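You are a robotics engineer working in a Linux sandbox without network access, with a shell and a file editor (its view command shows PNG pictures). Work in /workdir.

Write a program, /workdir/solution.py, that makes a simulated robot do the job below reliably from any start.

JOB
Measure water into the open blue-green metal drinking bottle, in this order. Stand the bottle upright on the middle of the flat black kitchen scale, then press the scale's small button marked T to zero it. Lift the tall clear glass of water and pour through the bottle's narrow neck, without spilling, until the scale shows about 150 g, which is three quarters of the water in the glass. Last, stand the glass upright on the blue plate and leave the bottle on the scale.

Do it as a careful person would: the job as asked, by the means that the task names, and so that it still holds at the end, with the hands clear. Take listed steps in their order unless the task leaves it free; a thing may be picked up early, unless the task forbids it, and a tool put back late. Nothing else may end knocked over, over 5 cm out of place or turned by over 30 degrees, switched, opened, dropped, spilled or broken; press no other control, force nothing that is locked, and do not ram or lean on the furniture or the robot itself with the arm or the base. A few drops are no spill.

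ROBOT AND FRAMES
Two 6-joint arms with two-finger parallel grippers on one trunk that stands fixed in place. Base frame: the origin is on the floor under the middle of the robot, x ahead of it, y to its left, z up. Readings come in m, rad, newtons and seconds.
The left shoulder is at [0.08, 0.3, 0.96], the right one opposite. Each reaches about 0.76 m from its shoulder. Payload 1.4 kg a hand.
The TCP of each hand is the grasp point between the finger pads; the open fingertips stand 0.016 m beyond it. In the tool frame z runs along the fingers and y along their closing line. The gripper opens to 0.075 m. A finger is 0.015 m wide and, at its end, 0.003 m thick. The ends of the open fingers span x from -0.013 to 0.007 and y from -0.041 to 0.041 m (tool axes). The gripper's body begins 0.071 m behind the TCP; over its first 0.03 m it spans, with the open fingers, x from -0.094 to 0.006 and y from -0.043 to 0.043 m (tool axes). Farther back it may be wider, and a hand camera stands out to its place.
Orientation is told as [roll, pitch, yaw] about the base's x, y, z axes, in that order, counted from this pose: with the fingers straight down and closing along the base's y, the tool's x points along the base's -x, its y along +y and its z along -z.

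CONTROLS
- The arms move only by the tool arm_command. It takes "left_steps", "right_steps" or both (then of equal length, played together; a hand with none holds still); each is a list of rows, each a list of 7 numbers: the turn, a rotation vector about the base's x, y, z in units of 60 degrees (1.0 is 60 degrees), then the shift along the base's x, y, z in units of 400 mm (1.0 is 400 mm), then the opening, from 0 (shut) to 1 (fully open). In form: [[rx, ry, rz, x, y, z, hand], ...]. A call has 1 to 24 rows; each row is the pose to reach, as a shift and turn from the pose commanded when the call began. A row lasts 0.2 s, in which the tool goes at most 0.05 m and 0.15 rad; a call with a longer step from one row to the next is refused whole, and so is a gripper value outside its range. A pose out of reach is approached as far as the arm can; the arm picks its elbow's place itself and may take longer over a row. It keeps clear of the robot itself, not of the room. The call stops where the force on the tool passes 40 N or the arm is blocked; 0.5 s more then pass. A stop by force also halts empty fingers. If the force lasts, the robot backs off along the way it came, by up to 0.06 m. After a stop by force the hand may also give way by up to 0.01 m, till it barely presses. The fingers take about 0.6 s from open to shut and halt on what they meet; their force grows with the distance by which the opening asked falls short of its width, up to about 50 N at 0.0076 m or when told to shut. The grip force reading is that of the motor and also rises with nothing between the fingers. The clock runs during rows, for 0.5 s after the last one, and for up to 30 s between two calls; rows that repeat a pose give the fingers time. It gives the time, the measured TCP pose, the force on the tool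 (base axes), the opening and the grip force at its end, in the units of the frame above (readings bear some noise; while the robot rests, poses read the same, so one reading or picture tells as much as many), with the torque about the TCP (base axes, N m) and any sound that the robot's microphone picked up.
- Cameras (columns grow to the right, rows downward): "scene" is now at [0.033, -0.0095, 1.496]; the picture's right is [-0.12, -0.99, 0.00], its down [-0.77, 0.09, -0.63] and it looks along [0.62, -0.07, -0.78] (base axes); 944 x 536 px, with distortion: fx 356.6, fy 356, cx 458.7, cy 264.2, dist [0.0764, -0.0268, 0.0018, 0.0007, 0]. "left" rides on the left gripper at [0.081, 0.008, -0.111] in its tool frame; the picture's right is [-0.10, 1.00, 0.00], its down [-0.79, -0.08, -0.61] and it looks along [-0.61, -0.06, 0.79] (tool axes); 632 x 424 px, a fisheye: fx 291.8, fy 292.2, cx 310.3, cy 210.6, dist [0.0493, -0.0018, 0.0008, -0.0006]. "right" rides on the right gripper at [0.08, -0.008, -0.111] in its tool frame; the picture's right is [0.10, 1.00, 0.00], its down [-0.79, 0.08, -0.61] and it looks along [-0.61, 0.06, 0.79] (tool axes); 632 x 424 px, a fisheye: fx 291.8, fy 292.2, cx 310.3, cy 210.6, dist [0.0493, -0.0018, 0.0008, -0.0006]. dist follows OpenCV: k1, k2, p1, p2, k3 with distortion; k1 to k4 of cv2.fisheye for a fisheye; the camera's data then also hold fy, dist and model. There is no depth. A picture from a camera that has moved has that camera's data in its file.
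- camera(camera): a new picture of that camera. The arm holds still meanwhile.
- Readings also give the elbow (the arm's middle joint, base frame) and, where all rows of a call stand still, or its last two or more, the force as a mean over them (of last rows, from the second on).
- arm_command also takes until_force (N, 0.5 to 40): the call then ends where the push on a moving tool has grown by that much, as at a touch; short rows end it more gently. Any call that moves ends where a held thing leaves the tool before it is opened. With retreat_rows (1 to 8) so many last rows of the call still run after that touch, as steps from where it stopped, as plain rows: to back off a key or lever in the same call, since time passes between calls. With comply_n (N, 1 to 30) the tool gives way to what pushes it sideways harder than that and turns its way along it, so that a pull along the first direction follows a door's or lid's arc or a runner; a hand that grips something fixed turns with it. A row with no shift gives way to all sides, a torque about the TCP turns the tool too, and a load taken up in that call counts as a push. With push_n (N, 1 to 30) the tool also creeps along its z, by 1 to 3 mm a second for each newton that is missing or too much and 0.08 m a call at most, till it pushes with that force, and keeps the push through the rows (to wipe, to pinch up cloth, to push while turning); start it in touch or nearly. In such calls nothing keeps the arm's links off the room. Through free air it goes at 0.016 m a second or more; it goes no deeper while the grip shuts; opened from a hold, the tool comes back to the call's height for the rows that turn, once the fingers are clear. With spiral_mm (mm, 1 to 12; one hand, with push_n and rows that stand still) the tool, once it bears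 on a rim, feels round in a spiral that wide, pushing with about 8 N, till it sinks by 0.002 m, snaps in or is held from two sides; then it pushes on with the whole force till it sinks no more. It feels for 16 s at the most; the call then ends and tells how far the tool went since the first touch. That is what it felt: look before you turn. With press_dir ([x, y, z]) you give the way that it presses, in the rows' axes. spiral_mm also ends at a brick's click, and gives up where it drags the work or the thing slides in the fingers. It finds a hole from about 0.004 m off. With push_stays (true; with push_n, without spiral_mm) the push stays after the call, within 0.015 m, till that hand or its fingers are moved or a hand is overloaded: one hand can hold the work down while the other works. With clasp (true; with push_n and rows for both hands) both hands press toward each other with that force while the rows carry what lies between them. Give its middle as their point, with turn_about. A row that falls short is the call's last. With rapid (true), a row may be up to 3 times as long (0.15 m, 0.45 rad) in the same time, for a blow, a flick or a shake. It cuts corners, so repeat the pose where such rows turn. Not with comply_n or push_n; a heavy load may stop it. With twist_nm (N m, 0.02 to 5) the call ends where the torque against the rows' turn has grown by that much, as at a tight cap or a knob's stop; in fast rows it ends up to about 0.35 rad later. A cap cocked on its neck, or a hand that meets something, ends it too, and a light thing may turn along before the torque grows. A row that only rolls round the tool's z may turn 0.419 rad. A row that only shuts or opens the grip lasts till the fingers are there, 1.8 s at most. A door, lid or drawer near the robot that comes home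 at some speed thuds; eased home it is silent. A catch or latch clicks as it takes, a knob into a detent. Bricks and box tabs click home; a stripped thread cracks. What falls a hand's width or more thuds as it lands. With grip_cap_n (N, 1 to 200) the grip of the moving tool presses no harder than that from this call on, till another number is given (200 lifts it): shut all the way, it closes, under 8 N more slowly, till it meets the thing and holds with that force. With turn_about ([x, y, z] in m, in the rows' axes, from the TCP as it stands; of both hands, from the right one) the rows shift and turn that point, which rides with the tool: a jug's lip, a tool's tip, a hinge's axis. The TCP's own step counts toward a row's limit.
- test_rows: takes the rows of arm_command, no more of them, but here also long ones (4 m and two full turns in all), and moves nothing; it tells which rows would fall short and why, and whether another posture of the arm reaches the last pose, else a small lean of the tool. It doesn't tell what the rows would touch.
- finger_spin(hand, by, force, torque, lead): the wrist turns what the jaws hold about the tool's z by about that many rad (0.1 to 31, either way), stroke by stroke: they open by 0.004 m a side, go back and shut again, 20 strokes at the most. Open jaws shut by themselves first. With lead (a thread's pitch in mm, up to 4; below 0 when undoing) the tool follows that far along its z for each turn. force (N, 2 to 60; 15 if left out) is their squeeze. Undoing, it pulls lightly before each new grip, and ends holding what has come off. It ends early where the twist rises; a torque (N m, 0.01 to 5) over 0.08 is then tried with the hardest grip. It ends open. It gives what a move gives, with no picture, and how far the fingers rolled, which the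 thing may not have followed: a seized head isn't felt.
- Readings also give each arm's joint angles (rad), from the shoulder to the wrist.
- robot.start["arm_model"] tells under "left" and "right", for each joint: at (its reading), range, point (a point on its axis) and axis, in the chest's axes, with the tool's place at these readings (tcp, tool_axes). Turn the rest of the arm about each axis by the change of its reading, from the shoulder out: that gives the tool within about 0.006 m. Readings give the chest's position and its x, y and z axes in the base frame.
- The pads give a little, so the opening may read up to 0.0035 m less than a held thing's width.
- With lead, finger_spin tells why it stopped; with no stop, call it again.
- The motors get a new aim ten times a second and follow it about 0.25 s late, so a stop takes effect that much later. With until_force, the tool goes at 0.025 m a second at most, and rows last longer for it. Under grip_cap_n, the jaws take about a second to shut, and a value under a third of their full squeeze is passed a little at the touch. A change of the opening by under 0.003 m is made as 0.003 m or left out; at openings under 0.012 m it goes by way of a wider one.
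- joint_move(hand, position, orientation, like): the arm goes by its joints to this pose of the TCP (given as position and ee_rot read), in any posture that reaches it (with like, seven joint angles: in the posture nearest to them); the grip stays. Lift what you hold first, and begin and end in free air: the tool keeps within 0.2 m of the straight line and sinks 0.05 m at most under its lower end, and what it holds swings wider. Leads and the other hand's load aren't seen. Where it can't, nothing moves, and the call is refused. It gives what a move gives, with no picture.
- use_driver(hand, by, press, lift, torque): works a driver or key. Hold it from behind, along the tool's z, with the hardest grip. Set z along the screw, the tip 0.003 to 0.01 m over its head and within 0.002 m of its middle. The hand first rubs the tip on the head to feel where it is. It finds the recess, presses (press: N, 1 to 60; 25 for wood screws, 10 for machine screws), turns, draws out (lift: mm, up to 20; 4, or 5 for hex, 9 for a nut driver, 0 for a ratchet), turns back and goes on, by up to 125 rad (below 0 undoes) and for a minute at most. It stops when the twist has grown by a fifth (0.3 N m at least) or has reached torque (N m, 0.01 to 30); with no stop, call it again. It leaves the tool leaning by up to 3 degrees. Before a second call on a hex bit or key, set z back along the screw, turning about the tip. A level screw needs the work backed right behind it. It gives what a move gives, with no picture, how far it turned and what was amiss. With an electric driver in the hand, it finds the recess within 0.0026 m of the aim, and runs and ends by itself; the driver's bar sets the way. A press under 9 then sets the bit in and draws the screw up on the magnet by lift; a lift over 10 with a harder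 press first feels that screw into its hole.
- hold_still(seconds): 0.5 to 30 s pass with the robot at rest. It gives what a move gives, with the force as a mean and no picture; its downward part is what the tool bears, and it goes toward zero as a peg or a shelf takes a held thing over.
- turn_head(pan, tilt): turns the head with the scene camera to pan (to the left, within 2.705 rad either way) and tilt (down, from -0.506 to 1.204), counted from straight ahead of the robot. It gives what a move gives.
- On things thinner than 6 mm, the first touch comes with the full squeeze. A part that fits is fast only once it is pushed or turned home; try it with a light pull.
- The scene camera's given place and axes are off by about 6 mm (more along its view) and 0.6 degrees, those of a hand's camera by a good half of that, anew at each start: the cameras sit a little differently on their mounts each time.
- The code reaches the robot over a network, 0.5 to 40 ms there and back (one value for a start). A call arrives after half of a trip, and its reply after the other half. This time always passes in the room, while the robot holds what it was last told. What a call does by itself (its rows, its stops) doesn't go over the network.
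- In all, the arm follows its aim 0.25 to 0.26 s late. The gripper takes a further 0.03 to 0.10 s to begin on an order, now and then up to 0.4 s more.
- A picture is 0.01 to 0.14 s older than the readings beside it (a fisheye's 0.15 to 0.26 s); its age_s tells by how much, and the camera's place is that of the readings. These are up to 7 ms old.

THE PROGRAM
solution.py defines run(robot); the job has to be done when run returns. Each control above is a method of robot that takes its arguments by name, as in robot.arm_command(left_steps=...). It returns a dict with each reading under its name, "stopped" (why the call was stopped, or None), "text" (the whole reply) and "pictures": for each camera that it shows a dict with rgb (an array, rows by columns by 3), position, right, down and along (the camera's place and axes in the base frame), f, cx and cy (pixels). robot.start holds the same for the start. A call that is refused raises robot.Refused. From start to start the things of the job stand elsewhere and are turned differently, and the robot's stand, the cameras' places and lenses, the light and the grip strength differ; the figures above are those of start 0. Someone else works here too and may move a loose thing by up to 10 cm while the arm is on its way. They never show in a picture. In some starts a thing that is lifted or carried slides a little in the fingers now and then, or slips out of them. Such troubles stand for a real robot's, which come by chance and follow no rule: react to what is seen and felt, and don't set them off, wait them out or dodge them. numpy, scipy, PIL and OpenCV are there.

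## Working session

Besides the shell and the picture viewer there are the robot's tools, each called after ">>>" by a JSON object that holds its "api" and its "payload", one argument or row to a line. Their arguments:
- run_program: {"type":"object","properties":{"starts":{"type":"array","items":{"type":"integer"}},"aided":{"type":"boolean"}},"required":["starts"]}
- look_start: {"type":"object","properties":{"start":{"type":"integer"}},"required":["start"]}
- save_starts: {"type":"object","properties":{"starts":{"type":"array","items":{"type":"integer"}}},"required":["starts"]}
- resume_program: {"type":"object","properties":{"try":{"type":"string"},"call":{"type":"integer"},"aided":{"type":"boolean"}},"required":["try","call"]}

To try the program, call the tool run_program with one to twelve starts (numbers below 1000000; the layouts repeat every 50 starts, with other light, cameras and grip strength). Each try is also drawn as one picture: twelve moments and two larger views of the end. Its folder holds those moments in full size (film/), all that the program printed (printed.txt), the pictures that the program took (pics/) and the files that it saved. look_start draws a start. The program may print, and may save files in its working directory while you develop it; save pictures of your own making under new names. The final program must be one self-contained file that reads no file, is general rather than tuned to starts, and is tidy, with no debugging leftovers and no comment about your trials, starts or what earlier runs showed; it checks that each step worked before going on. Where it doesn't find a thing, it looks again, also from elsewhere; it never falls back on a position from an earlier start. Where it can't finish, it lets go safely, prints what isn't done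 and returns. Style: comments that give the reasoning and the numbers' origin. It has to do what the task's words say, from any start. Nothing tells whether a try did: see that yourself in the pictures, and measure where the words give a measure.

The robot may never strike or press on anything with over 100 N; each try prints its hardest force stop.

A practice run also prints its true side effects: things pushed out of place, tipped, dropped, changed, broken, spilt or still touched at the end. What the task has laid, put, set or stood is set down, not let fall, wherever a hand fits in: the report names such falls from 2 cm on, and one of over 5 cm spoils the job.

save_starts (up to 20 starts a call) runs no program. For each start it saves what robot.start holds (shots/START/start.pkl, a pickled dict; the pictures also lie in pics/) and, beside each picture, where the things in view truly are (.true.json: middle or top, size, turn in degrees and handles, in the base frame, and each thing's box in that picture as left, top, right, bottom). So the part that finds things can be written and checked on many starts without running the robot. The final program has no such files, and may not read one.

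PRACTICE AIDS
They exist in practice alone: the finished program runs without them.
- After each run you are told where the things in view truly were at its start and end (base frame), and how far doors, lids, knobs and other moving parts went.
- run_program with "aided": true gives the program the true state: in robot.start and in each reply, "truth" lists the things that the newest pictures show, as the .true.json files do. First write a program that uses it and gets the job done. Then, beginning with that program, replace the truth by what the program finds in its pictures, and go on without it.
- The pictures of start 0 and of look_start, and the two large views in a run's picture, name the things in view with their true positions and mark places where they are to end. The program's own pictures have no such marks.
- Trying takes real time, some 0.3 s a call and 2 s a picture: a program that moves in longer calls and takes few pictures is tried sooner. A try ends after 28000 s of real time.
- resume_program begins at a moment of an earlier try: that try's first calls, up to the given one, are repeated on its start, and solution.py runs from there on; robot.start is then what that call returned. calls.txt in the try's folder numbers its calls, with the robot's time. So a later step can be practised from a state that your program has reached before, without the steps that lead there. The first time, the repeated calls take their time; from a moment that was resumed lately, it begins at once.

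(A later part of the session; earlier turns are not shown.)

```bash
cd /workdir && ls && wc -l src/*.py && ls runs | tail -20
```

```text
build.py
dev
pics
runs
shots
solution.py
src
src_011
start0
tab.py
tab2.py
  256 src/a_vision.py
  210 src/b_things.py
   50 src/c_display.py
  216 src/d_arm.py
  384 src/f_job.py
   69 src/z_dev.py
 1185 total
003_start0
004_start0
005_start0
006_start0
007_start0
008_start1
009_start1
010_start1
011_start0
011_start2
012_start1
012_start3
012_start4
012_start5
013_start1
014_start0
014_start32
014_start4
014_start6
```

```bash
cd /workdir && cat src/d_arm.py
```

```text
# ---------------------------------------------------------------- the arms

# Balls (x, y, z, radius in the tool frame) round the camera, its bracket, the gripper and the wrist.
HAND = np.array([(0.088, 0, -0.117, 0.024), (0.04, 0, -0.12, 0.025), (-0.044, 0, -0.115, 0.045),
                 (-0.044, 0, -0.18, 0.04), (-0.08, 0.03, -0.085, 0.018), (-0.08, -0.03, -0.085, 0.018),
                 (-0.01, 0.035, -0.08, 0.018), (-0.01, -0.035, -0.08, 0.018)])
FREE, CAREFUL = 0.2, 0.08  # top speeds in m/s; turns go at three times as many rad/s
# Measured for each joint, the third being a dummy: N m for each rad that it gives, and rad that it trails.
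STIFFNESS = np.array([80, 80, 80, 80, 10, 10, 10])
FRICTION = np.array([0.004, 0.007, 0, 0.007, 0.006, 0.005, 0.005])


def crowding(tool, things):
    """A cost that rises as the hand comes within 2 cm of the worktop or of the things."""
    balls = tool.point(HAND[:, :3])
    gaps = [balls[:, 2] - COUNTER]
    for thing in things:
        offset = balls - thing.p
        gaps.append(np.hypot(np.maximum(np.hypot(*offset[:, :2].T) - thing.radius, 0),
                             np.maximum(offset[:, 2] - thing.height, 0)))
    return float((np.maximum(1 - (np.array(gaps) - HAND[:, 3]).min(1) / 0.02, 0) ** 2).sum())


class Arm:
    """One arm, its camera, and what it holds."""

    def __init__(self, robot, side):
        self.robot, self.side, self.sign = robot, side, 1 if side == 'left' else -1
        self.readings = robot.start
        self.shoulder = np.array([0.06, 0.3 * self.sign, 0.96])  # where the first joint's axis is level with the second
        self.jaws = 1.0
        self.parked = False
        self.error = np.zeros(6)  # true less read pose, as shift and turn in the arm's upright plane
        self.mount = None  # the camera's pose in the tool frame
        self.load, self.hold, self.width = None, None, 0  # the held thing, its pose in the tool frame, the opening
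        self.borne = 0  # the weight that the commanded pose allows for

    def reading(self, name):
        return np.array(self.readings[f'{self.side}_{name}'])

    def read_pose(self):
        return Pose(self.reading('position'),
                    Rotation.from_euler('xyz', self.reading('ee_rot')).as_matrix() @ np.diag([-1, 1, -1]))

    def plane(self):
        return turn(self.reading('joint angles')[0] * UP)

    def pose(self):
        pose = self.read_pose()
        pose.nudge(np.r_[self.plane() @ self.error[:3], self.plane() @ self.error[3:], []])
        return pose

    def learn(self, true):
        read, back = self.read_pose(), self.plane().T
        self.error = np.r_[back @ (true.p - read.p), back @ unturn(true.R @ read.R.T)]

    def toward(self, point):
        return bearing(point - self.shoulder)

    def strain(self, tool):
        """A cost that rises as the arm nears its limits and soars where a pose is out of reach.

        Lengths and limits are those of the arm model: shoulder, elbow and first wrist joint bend in
        one upright plane, and that plane holds the wrist's centre.
        """
        upper, fore, link = 0.264, 0.252, 0.074
        plane = turn(self.toward(tool.p) * UP)
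        tool = Pose(tool.p - plane @ self.error[:3], turn(-plane @ self.error[3:]) @ tool.R)  # as the motors see it
        wrist = tool.point([-0.044, 0, -0.167]) - self.shoulder
        ahead = heading(bearing(wrist))
        slope = np.arctan2(tool.R[2, 2], tool.R[:, 2] @ ahead)
        x, z = wrist @ ahead - 0.02 - link * np.cos(slope), wrist[2] - link * np.sin(slope)
        span = np.hypot(x, z)
        elbow = np.arccos(np.clip((span ** 2 + fore ** 2 - upper ** 2) / (2 * span * fore), -1, 1))
        bend = (np.arctan2(z, x) - elbow - slope) / DEG
        nearness = [(span - 0.49) / 0.02, (0.13 - span) / 0.04, (0.11 - wrist @ ahead) / 0.05,
                    (bend - 85) / 17, (-57 - bend) / 17]  # each is 1 at a limit
        return float((np.maximum(nearness, 0) ** 2).sum())

    def jacobian(self, angles):
        """The tool's shift and turn for each rad of each joint."""
        model = self.robot.start['arm_model'][self.side]
        link, joints = Pose(), []
        for point, axis, angle in zip(np.array(model['point']), np.array(model['axis']), angles - model['at']):
            joints.append((link.point(point), link.R @ axis))
            link = link * Pose(point - turn(angle * axis) @ point, turn(angle * axis))
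        return np.array([np.r_[np.cross(axis, link.point(model['tcp']) - point), axis] for point, axis in joints]).T

    def allowances(self, move, weight):
        """What the command needs beyond a move: for good against the load's sag, and meanwhile against friction.

        A full glass pulls the stretched arm some 6 cm under its command. Friction grows with the load;
        counting that share all on the way up keeps the lag at rest low, so the arm is not taken for blocked.
        """
        now = self.reading('joint angles')
        then = now + np.clip(np.linalg.pinv(self.jacobian(now), 0.003) @ move, -0.5, 0.5)
        way = np.tanh(np.linalg.pinv(self.jacobian(then), 0.003) @ move / 0.004)
        old, new = (0.88 * force * self.jacobian(q)[2] / STIFFNESS for q, force in ((now, self.borne), (then, weight)))
        sag = self.jacobian(then + new / 2) @ new - self.jacobian(now + old / 2) @ old
        return sag, self.jacobian(then + new) @ (way * FRICTION + 0.28 * new * np.maximum(way * np.sign(new), 0))

    def step(self, shift=np.zeros(3), spin=np.zeros(3), speed=CAREFUL, rest=1):
        """Move the tool by this much, easing in and out, and see that the load is still there."""
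        move, weight = np.r_[shift, spin], self.load.weight if self.load else 0
        sag, drag = self.allowances(move, weight)
        move = move + sag
        seconds = np.pi / 2 * max(size(move[:3]), size(move[3:]) / 3) / speed
        count = int(np.clip(np.ceil(seconds / 0.2), 1, 23 - rest))
        shares = list((1 - np.cos(np.pi * np.arange(1, count + 1) / count)) / 2) + [1] * rest
        rows = [[*map(float, np.r_[row[3:] / (60 * DEG), row[:3] / 0.4]), self.jaws]
                for row in [share * move + drag for share in shares] + [move]]
        before = self.read_pose()  #DBG
        self.readings = self.robot.arm_command(**{self.side + '_steps': rows})
        STEPS.append((len(CALLS) - 1, self.side, weight, np.r_[shift, spin], np.r_[self.read_pose().p - before.p, unturn(self.read_pose().R @ before.R.T)]))  #DBG
        self.parked, self.borne = False, weight
        if self.load and self.reading('opening') < self.width - 0.004:
            name, self.load, self.borne = self.load.name, None, 0
            raise Trouble(f'the {name} slipped out of the fingers')
        if self.load:
            self.load.become(self.pose() * self.hold)
        if self.readings['stopped']:
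            raise Trouble(self.readings['stopped'])

    def check_grip(self):
        """Follow the load where it has slid in the fingers."""
        view = self.look()
        self.hold = self.hold * Pose(self.load.slide(view) * UP)
        self.load.become(self.pose() * self.hold)
        note('grip', view, [self.load], [], self, True)  #DBG

    def miss(self, target):
        """The shift and turn that bring the load to the target, or the tool if there is no load."""
        pose, target = self.pose(), target * self.hold.inverse() if self.load else target
        return target.p - pose.p, unturn(target.R @ pose.R.T)

    def go(self, target, within=0.01, speed=CAREFUL, stride=0.08):
        """Go to the target in strides, asking again for what is still missing. Tells whether that got there."""
        tries = 0
        while tries < 6:
            shift, spin = self.miss(target)
            if size(shift) < within and size(spin) < max(5 * within, 0.8 * DEG):
                return True
            share = min(1, stride / max(size(shift), size(spin) / 3))
            tries += 1 if share == 1 else 0.3
            self.step(share * shift, share * spin, speed)
            if self.load:
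                self.check_grip()
        print(' short', self.miss(target)[0] * 1000, self.miss(target)[1] / DEG)  #DBG
        return False

    def travel(self, target, within=0.015):
        return self.go(target, within, FREE, 0.3)

    def sink(self, target, patience):
        """Go down over the target till something clicks or bears the hand.

        The force reading is mostly friction, so touch is told by the tool no longer following. Friction
        can also hold it for a step or two, so a halt well above the target has to last twice as long.
        """
        pace, halted = 0.004, 0
        self.dbg = []  #DBG
        for _ in range(30):
            (shift, spin), before = self.miss(target), self.pose().p[2]
            steer = not halted and shift[2] < -pace  # what may be in touch is not to be dragged
            self.step(steer * shift * [1, 1, 0] - pace * UP, steer * spin)
            halted = halted + 1 if before - self.pose().p[2] < pace / 3 else 0
            gap = -self.miss(target)[0][2]
            self.dbg.append(round(gap * 1000))  #DBG
            if self.readings.get('heard') == 'click' or halted >= patience * (1 if gap < 2 * pace else 2):
                print(' sank', self.dbg, self.readings.get('heard', ''))  #DBG
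                return
        raise Trouble('the hand met nothing on its way down')

    def grip(self, jaws):
        self.jaws = jaws
        self.step(rest=3)

    def park(self):
        """Beside the shoulder, short of the worktop and out of the head camera's view."""
        self.travel(Pose(self.shoulder * [1, 1, 0] + [0.19, 0.1 * self.sign, COUNTER + 0.17],
                         attitude(0.45 * self.sign, 25 * DEG)), 0.03)
        self.parked = True

    def back_off(self):
        """Draw the fingers straight back, clear of what stands between them, as far as the arm allows."""
        pose = self.pose()
        ways = [pose.shifted(back * (0.2 * UP - heading(bearing(pose.R[:, 2])))) for back in (0.12, 0.09, 0.06)]
        self.go(next((way for way in ways if self.strain(way) < 1), ways[-1]), 0.012, stride=0.06)

    def calibrate(self):
        """The camera sits a few millimetres off its stated place; the fingers in its picture tell how."""
        picture = self.robot.camera(camera=self.side)['pictures'][self.side]
        stated = self.read_pose().inverse() * camera_pose(picture)
        fingers, trials = Fingers(self.reading('opening')), []
        for offset in grid(0.003, 0.003, 0.003):
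            for depth in (-0.005, 0, 0.005):
                view = View(picture, Pose(offset + depth * UP), stated) if not trials else copy.copy(trials[0][1])
                view.become(Pose(offset + depth * UP))
                trials.append((fit([(view, fingers)], {view: [0.004] * 3 + [0.005] * 3}, (6, 4, 3, 2))[0], view))
        share, view = max(trials, key=lambda trial: trial[0])
        self.mount = view.lens if share > 0.6 else stated
        print(self.side, 'mount', round(share, 2), view.p * 1000, unturn(view.R) / DEG)  #DBG
        return share > 0.6

    def look(self):
        """A picture from the hand at rest, with the gripper and its load masked out."""
        time.sleep(0.25)  # a picture is up to that much older than the readings
        view = View(self.robot.camera(camera=self.side)['pictures'][self.side], self.pose(), self.mount)
        for finger in Fingers(self.reading('opening')).hulls():
            view.hide(view.point(finger))
        view.hide(view.point([(x, y, z) for x, z in ((0.008, -0.045), (-0.03, -0.1)) for y in (-0.06, 0, 0.06)]))
        if self.load:
            view.hide(self.load.point(np.concatenate([circle(self.load.radius + 0.002, share * self.load.height, 16)[0]
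                                                      for share in (0.1, 0.4, 0.7, 1)])))
        return view
```

```bash
cd /workdir && cat src/f_job.py
```

```text
# ---------------------------------------------------------------- the job

GRAMS = 150
HEAD_POSES = ((0, 0.8), (0.35, 0.9), (-0.35, 0.9), (0, 0.6), (0, 1.05))
WORKTOP = np.array([0.6, 0, COUNTER]), (0.32, 0.55)  # middle and half sizes of what the arms can reach
PITCH = 8 * DEG  # nearly level for reach, yet steep enough to keep the hand's camera off the worktop
CLEARANCE = 0.03  # under what is carried: more than the arm's error and sag, and little to fall
FLOW = 9.3 / DEG  # grams that leave the glass for each rad of tilt, between 65 and 85 degrees


class Job:
    def __init__(self, robot):
        self.robot = robot
        self.left, self.right = Arm(robot, 'left'), Arm(robot, 'right')
        self.things = [kind(np.full(3, np.nan)) for kind in (Scale, Plate, Bottle, Glass)]
        self.scale, self.plate, self.bottle, self.glass = self.things
        self.bases = {self.bottle: self.scale, self.glass: self.plate}
        self.head_mount = None
        self.home = None  # where the load was taken from
        self.zeroed, self.grams = False, 0
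        self.extra_height = 0  # of the lip over the mouth

    # ------------------------------------------------------------ seeing

    def scene(self):
        return View(self.robot.camera(camera='scene')['pictures']['scene'], None, self.head_mount or Pose())

    def survey(self):
        """Find all four things afresh, if need be with the head turned other ways."""
        missing = list(self.things)
        for pan, tilt in HEAD_POSES:
            self.robot.turn_head(pan=pan, tilt=tilt)
            view, seen = self.scene(), []
            for thing in list(missing):
                base = self.bases.get(thing)
                on_base = base and base not in missing and thing.locate(view, base.point(base.seat), (0.07, 0.07))
                if on_base or thing.locate(view, *WORKTOP):
                    missing.remove(thing)
                    seen.append(thing)
            if seen and not self.head_mount:  # the things' known sizes correct the camera's stated height and tilt
                stated = view.lens
                slack = {thing: [0.05, 0.05] + thing.slack[2:] for thing in seen}
                fit([(view, thing) for thing in seen], {view: [0.006] * 3 + [0.01] * 3, **slack}, (4, 3, 2, 2))
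                self.head_mount = stated.inverse() * view.lens
            note('survey', view, seen, [t.dbg for t in self.things])  #DBG
            if not missing:
                break
        if (pan, tilt) != HEAD_POSES[0]:
            self.robot.turn_head(pan=HEAD_POSES[0][0], tilt=HEAD_POSES[0][1])
        for thing in missing:
            thing.p = np.full(3, np.nan)
        if missing:
            raise Trouble(f'the {missing[0].name} is not to be seen standing')

    def follow(self, thing):
        """See with the head whether a thing is still 'there', was 'moved' (it is then followed) or is 'hidden'."""
        view = self.scene()
        share, twin = thing.search(view, thing.p, (0.13, 0.13))
        note('follow', view, [twin], thing.dbg)  #DBG
        if size(twin.p - thing.p) < 0.012 and share > 0.3:  # a hand may cover half of it
            return 'there'
        if share < thing.least:
            return 'hidden'
        thing.become(twin)
        return 'moved'

    def expect(self, thing):
        if self.follow(thing) == 'moved':
            raise Trouble(f'the {thing.name} was moved')

    def sight(self, arm, thing, others, span):
        """Learn from the hand's camera where the hand is beside a thing; the others steady the fit.

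        span is how many pixels the picture may be off, and so also how far the last estimate is trusted.
        """
        view, others = arm.look(), copy.deepcopy(others)
        view.aim([thing], span)
        slack = {view: [min(0.012, 0.0004 * span)] * 3 + [min(0.03, 0.001 * span)] * 3,
                 **{other: 0.3 * np.array(other.slack) for other in others}}
        shares = fit([(view, each) for each in [thing] + others], slack, (12, 10, 7, 5, 3, 2, 2)[2 * (span < 20):])
        if shares[0] < thing.least:  #DBG
            note('LOST', view, [thing] + others, shares, arm)  #DBG
        if shares[0] < thing.least:
            raise Trouble(f'the {arm.side} hand does not see the {thing.name} where it should be')
        arm.learn(view)
        note('sight', view, [thing] + others, shares, arm)  #DBG

    def weigh(self):
        """The grams on the display, as the left hand sees them."""
        for _ in range(3):
            view = self.left.look()
            grams = read_display(view, self.scale)
            note('weigh', view, [self.scale], [-1 if grams is None else grams], self.right if self.right.load else None, True)  #DBG
            if grams is not None:
                return grams
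        raise Trouble('the display cannot be read')

    # ------------------------------------------------------------ taking and setting down

    def pick(self, arm, thing):
        """Take a standing thing from the side and lift it clear."""
        def stand_off(yaw, back):
            return Pose(thing.p + (thing.grip_height + 0.2 * back) * UP - back * heading(yaw), attitude(yaw, PITCH))

        def cost(yaw):
            poses = [stand_off(yaw, back) for back in (0, 0.06, 0.12)]
            return abs(yaw - straight) + sum(arm.strain(pose) + crowding(pose, others) for pose in poses)

        others = [other for other in self.things if other is not thing]
        straight = arm.toward(thing.p)
        yaw = min(straight + np.arange(-75, 76, 15) * DEG, key=cost)
        print('pick', thing.name, 'yaw off', round((yaw - straight) / DEG), 'cost', round(cost(yaw), 2))  #DBG
        # The first halt is far enough off to spare a thing that was meanwhile moved toward the hand.
        arm.jaws = 1.0
        arm.travel(stand_off(yaw, 0.16 if arm.strain(stand_off(yaw, 0.16)) < 1 else 0.12))
        self.expect(thing)
        landmarks = [self.bottle] if thing is self.glass else []
        self.sight(arm, thing, landmarks, 60)
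        for back, span in ((0.115, 24), (0.075, 16), (0.04, 12)):
            arm.go(stand_off(yaw, back), 0.003)
            if back > 0.1:
                self.expect(thing)
            self.sight(arm, thing, landmarks, span)
        arm.go(stand_off(yaw, 0.03), 0.002)
        arm.go(stand_off(yaw, 0), 0.002)
        arm.grip(0.0)
        if abs(arm.reading('opening') - 2 * thing.radius) > 0.005:
            raise Trouble(f'the fingers missed the {thing.name}')
        # The pads centre it between them.
        self.home = Pose(thing.p, turn(yaw * UP))
        hold = arm.pose().inverse() * self.home
        axis = unit(hold.R[:, 2] * [1, 0, 1])
        arm.hold = Pose(hold.p * [1, 0, 1], np.array([np.cross(Y, axis), Y, axis]).T)
        arm.load, arm.width = thing, arm.reading('opening')
        arm.step()  # takes up the weight
        arm.go(self.home.shifted(CLEARANCE * UP), 0.008)

    def let_go(self, arm, place):
        """Lower the load till it stands at the place, hand its weight over, and only then open."""
        arm.sink(place, 2)
        arm.load = None
        arm.step()
        arm.grip(1.0)

    def place(self, thing):
        """Where a thing is to stand: on its base's middle, or just short of it where the right arm's reach ends."""
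        base = self.bases[thing]
        seat = base.point(base.seat)
        # Reaching high over the bottle takes some 5 cm of the range.
        reach, most = (0.69, 0.018) if thing is self.bottle else (0.73, 0.032)
        short = np.clip(size((seat - self.right.shoulder)[:2]) - reach, 0, most)
        return seat - short * heading(self.right.toward(seat))

    def stand(self, arm):
        """Stand the load on its base."""
        thing, base = arm.load, self.bases[arm.load]
        self.follow(base)
        for _ in range(3):
            yaw = arm.toward(self.place(thing))
            place = Pose(self.place(thing), turn(yaw * UP))
            over = place.shifted(CLEARANCE * UP - 0.01 * heading(yaw))  # the arm reaches less far up there
            if thing.p[2] < over.p[2] - 0.008:  # rise before crossing the base's edge
                arm.go(Pose(thing.p * [1, 1, 0] + over.p[2] * UP, turn(bearing(thing.R[:, 0]) * UP)), 0.008)
            arm.go(over, 0.006)
            if self.follow(base) == 'there':
                arm.go(place.shifted(0.015 * UP), 0.005)
                if size(arm.miss(place)[0][:2]) > 0.015:
                    raise Trouble(f'the {base.name} is out of reach')
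                return self.let_go(arm, place)
        raise Trouble(f'the {base.name} is not to be seen under the hand')

    def clear(self):
        """Put back what a hand still holds and take both hands out of the way."""
        for arm in (self.right, self.left):
            if arm.load:
                with contextlib.suppress(Trouble):
                    arm.go(self.home.shifted(CLEARANCE * UP), 0.006)
                    self.let_go(arm, self.home)
            if arm.load:  # the way back is barred: stand it where it is
                with contextlib.suppress(Trouble):
                    self.let_go(arm, Pose(arm.load.p * [1, 1, 0] + COUNTER * UP, self.home.R))
            if not arm.parked and not arm.load:
                with contextlib.suppress(Trouble):
                    if arm.jaws < 1:
                        arm.grip(1.0)
                    arm.back_off()
                    arm.park()

    # ------------------------------------------------------------ the scale

    def press_button(self):
        """Press T with the tips of the shut left fingers."""
        arm, tip = self.left, np.array([0.002, 0, 0.016])
        button = self.scale.point(self.scale.button)

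        def over(R, height):
            return Pose(button + height * UP - R @ tip, R)

        def cost(choice):
            yaw, down, roll = choice
            R = attitude(straight + yaw, down, roll)
            return (abs(yaw) + abs(down - 55 * DEG) + 0.2 * abs(roll) + 2 * arm.strain(over(R, 0.05))
                    + 2 * crowding(over(R, 0), [self.bottle, self.glass]))

        straight = arm.toward(button)
        yaw, down, roll = choice = min(itertools.product(np.array([-20, 0, 20]) * DEG, np.arange(25, 66, 5) * DEG,
                                                         np.arange(-90, 91, 45) * DEG), key=cost)
        print('press', np.array(choice) / DEG, round(cost(choice), 2))  #DBG
        R, back = attitude(straight + yaw, down, roll), -heading(straight + yaw)
        arm.jaws = 0.0
        arm.travel(over(R, 0.07).shifted(0.07 * back))
        self.expect(self.scale)
        for height, behind, span in ((0.055, 0.02, 60), (0.035, 0, 24), (0.018, 0, 12)):
            arm.go(over(R, height).shifted(behind * back), 0.003)
            self.sight(arm, self.scale, [self.bottle], span)
        arm.sink(over(R, 0), 5)
        arm.go(over(R, 0.04).shifted(0.01 * back))
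        arm.travel(over(R, 0.09).shifted(0.08 * back), 0.02)

    def watch(self):
        """Hold the left camera where it reads the display, with the fingers well under the pouring hand."""
        arm = self.left
        line = arm.toward(self.bottle.p)
        lens = self.bottle.p * [1, 1, 0] + (COUNTER + 0.19) * UP - 0.265 * heading(line + 8 * DEG)
        # Rolled on its side, the camera's wide angle runs upright and it looks 37 degrees left of the fingers.
        R = attitude(line - 30 * DEG, 18 * DEG, -90 * DEG)
        target = Pose(lens - R @ arm.mount.p, R)
        print('watch', round(arm.strain(target), 2))  #DBG
        arm.jaws = 0.0
        arm.travel(target, 0.01)
        self.sight(arm, self.bottle, [self.scale], 60)

    def zero(self):
        self.press_button()
        self.watch()
        if self.weigh() > 1:
            raise Trouble('the scale did not go to zero')
        self.zeroed = True

    # ------------------------------------------------------------ pouring

    def slid(self):
        """How far the glass hangs lower in the fingers than it was taken."""
        return self.right.hold.inverse().p[2] - self.glass.grip_height

    def pour_pose(self, yaw, spin, tilt):
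        """The glass's pose at a tilt to the left. Its lip comes over the mouth by 56 degrees, before water runs.

        The hand is swung round the glass's axis by spin: one way lifts the lower finger's root off the
        bottle, the other gains reach. The lip's height keeps that finger about 8 mm off the neck. The lip
        stops short of the mouth's middle by about what the stream is thrown forward.
        """
        R = turn(yaw * UP) @ turn(-tilt * X) @ turn(spin * UP)
        far, late = ramp(tilt, 56 * DEG, 25 * DEG), ramp(tilt, 57 * DEG, 82 * DEG)
        early_height, late_height = (np.interp(spin / DEG, (-15, 0, 25), row) for row in ((0.043, 0.029, 0.023),
                                                                                          (0.027, 0.019, 0.016)))
        height = (1 - late) * early_height + late * late_height + 0.5 * max(self.slid(), 0) + self.extra_height
        lip = (self.bottle.point((self.bottle.height + height) * UP) - 0.08 * far * heading(yaw)
               - (0.004 + 0.002 * late + 0.085 * far) * heading(yaw + 90 * DEG))
        return Pose(lip - R @ (self.glass.radius * heading(90 * DEG - spin) + self.glass.height * UP), R)

    def pour(self):
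        """Bring the glass to the bottle, pour, and set it upright again beside the bottle."""
        arm = self.right

        def cost(choice):
            tools = [self.pour_pose(straight + choice[0], choice[1], tilt * DEG) * arm.hold.inverse() for tilt in (57, 82)]
            return abs(choice[0]) + 2 * (25 * DEG - choice[1]) + sum(map(arm.strain, tools))

        def approach(tilt, within, span):
            arm.go(pose(tilt * DEG), within)
            if self.slid() > 0.015:  # the rim would be too near the fingers to keep them off the bottle
                raise Trouble('the glass slid in the fingers')
            self.sight(arm, self.bottle, [self.scale], span)

        self.expect(self.bottle)
        straight = arm.toward(self.bottle.p)
        swing, spin = choice = min(itertools.product(np.arange(-10, 21, 5) * DEG, np.arange(-15, 26, 5) * DEG), key=cost)
        print('pour', np.array(choice) / DEG, round(cost(choice), 2))  #DBG
        pose = functools.partial(self.pour_pose, straight + swing, spin)
        arm.go(Pose(pose(0).p * [1, 1, 0] + (COUNTER + CLEARANCE) * UP, pose(0).R))
        full, before = self.glass.shape[0], self.grams
        # Water runs once its level surface reaches the lip.
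        onset = np.arctan((self.glass.height - full) / self.glass.bore) if not before else 64 * DEG + before / FLOW
        try:
            for tilt, span in ((0, 60), (25, 24), (45, 16)):
                approach(tilt, 0.006, span)
            for _ in range(4):
                approach(57, 0.003, 12)
                if size(arm.miss(pose(57 * DEG))[0]) < 0.004:
                    break
            else:
                raise Trouble('the lip does not come to rest over the mouth')
            self.tip(pose, onset)
        finally:
            for tilt in (55, 30, 0):
                if arm.load and self.glass.tilt > tilt * DEG:
                    arm.go(pose(tilt * DEG), 0.012, stride=0.15)
        self.account(self.weigh())  # with the glass away, nothing but the water weighs
        self.extra_height += 0.004  # if that is too little, the glass may have weighed on the bottle

    def account(self, grams):
        """Book a reading: what the bottle has gained, the glass has lost."""
        self.glass.shape[0] -= (grams - self.grams) * 1e-6 / (np.pi * self.glass.bore ** 2)
        self.grams = grams

    def tip(self, pose, onset):
        """Tilt on in small steps till the display shows the amount."""
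        arm, tilt, before = self.right, 57 * DEG, self.grams
        while self.grams < GRAMS - 3:
            if tilt < onset - 3 * DEG:
                tilt += 3 * DEG
            else:
                tilt += min(2 * DEG, 0.9 * (GRAMS - self.grams) / FLOW)
            if tilt > 90 * DEG or (tilt - onset) * FLOW > self.grams - before + 80:
                raise Trouble('the scale does not show the water that should have run')
            arm.step(*arm.miss(pose(tilt)))
            print(f' tilt {tilt / DEG:.1f}/{self.glass.tilt / DEG:.1f} miss{arm.miss(pose(tilt))[0] * 1000}', end=' ')  #DBG
            arm.check_grip()
            self.account(self.weigh())
            # Stream and display lag by some 30 g, so the last third is poured step by step with a wait.
            if self.grams > GRAMS - 60 and tilt > onset - 3 * DEG:
                with contextlib.suppress(Trouble):  # the hand's shadow may hide the bottle's edges
                    self.sight(arm, self.bottle, [self.scale], 6)
                for _ in range(6):
                    time.sleep(0.3)
                    last = self.grams
                    self.account(self.weigh())
                    if self.grams - last < 3:
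                        break

    # ------------------------------------------------------------ the steps in their order

    def prepare(self):
        """Take both hands up and back, where they neither hide nor threaten anything."""
        for arm in (self.left, self.right):
            if not arm.mount:
                pose = arm.pose()
                arm.travel(Pose([0.25, pose.p[1], COUNTER + 0.12], pose.R), 0.04)
                arm.park()
                arm.calibrate()

    def placed(self, thing):
        return size(thing.p - self.place(thing)) < (0.015 if thing is self.bottle else 0.025)

    def undone(self):
        steps = (('stand the bottle on the scale', self.placed(self.bottle)),
                 ('zero the scale', self.zeroed),
                 (f'pour {GRAMS} g', self.grams >= GRAMS - 5),
                 ('stand the glass on the blue plate', self.placed(self.glass)))
        return [step for step, done in steps if not done]

    def work(self):
        """Do the next steps, up to where a hand has set something down."""
        if not self.placed(self.bottle):
            self.pick(self.left, self.bottle)
            return self.stand(self.left)
        if not self.zeroed:
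            self.zero()
        elif self.grams < GRAMS - 5:
            self.watch()
            self.grams = self.weigh()
        self.pick(self.right, self.glass)
        for _ in range(3):
            if self.grams < GRAMS - 5:
                self.pour()
        self.stand(self.right)


def run(robot):
    job = Job(robot)
    for _ in range(12):
        try:
            job.prepare()
            job.survey()
            if not job.undone():
                return print(f'Done: the scale shows {job.grams} g.')
            job.work()
        except (Trouble, robot.Refused) as trouble:
            print(f'Trouble: {trouble}.')
            TROUBLES.append(1)  #DBG
        job.clear()
        if len(TROUBLES) >= MAX_TROUBLES: break  #DBG
    print('Not done:', ', '.join(job.undone()))
```

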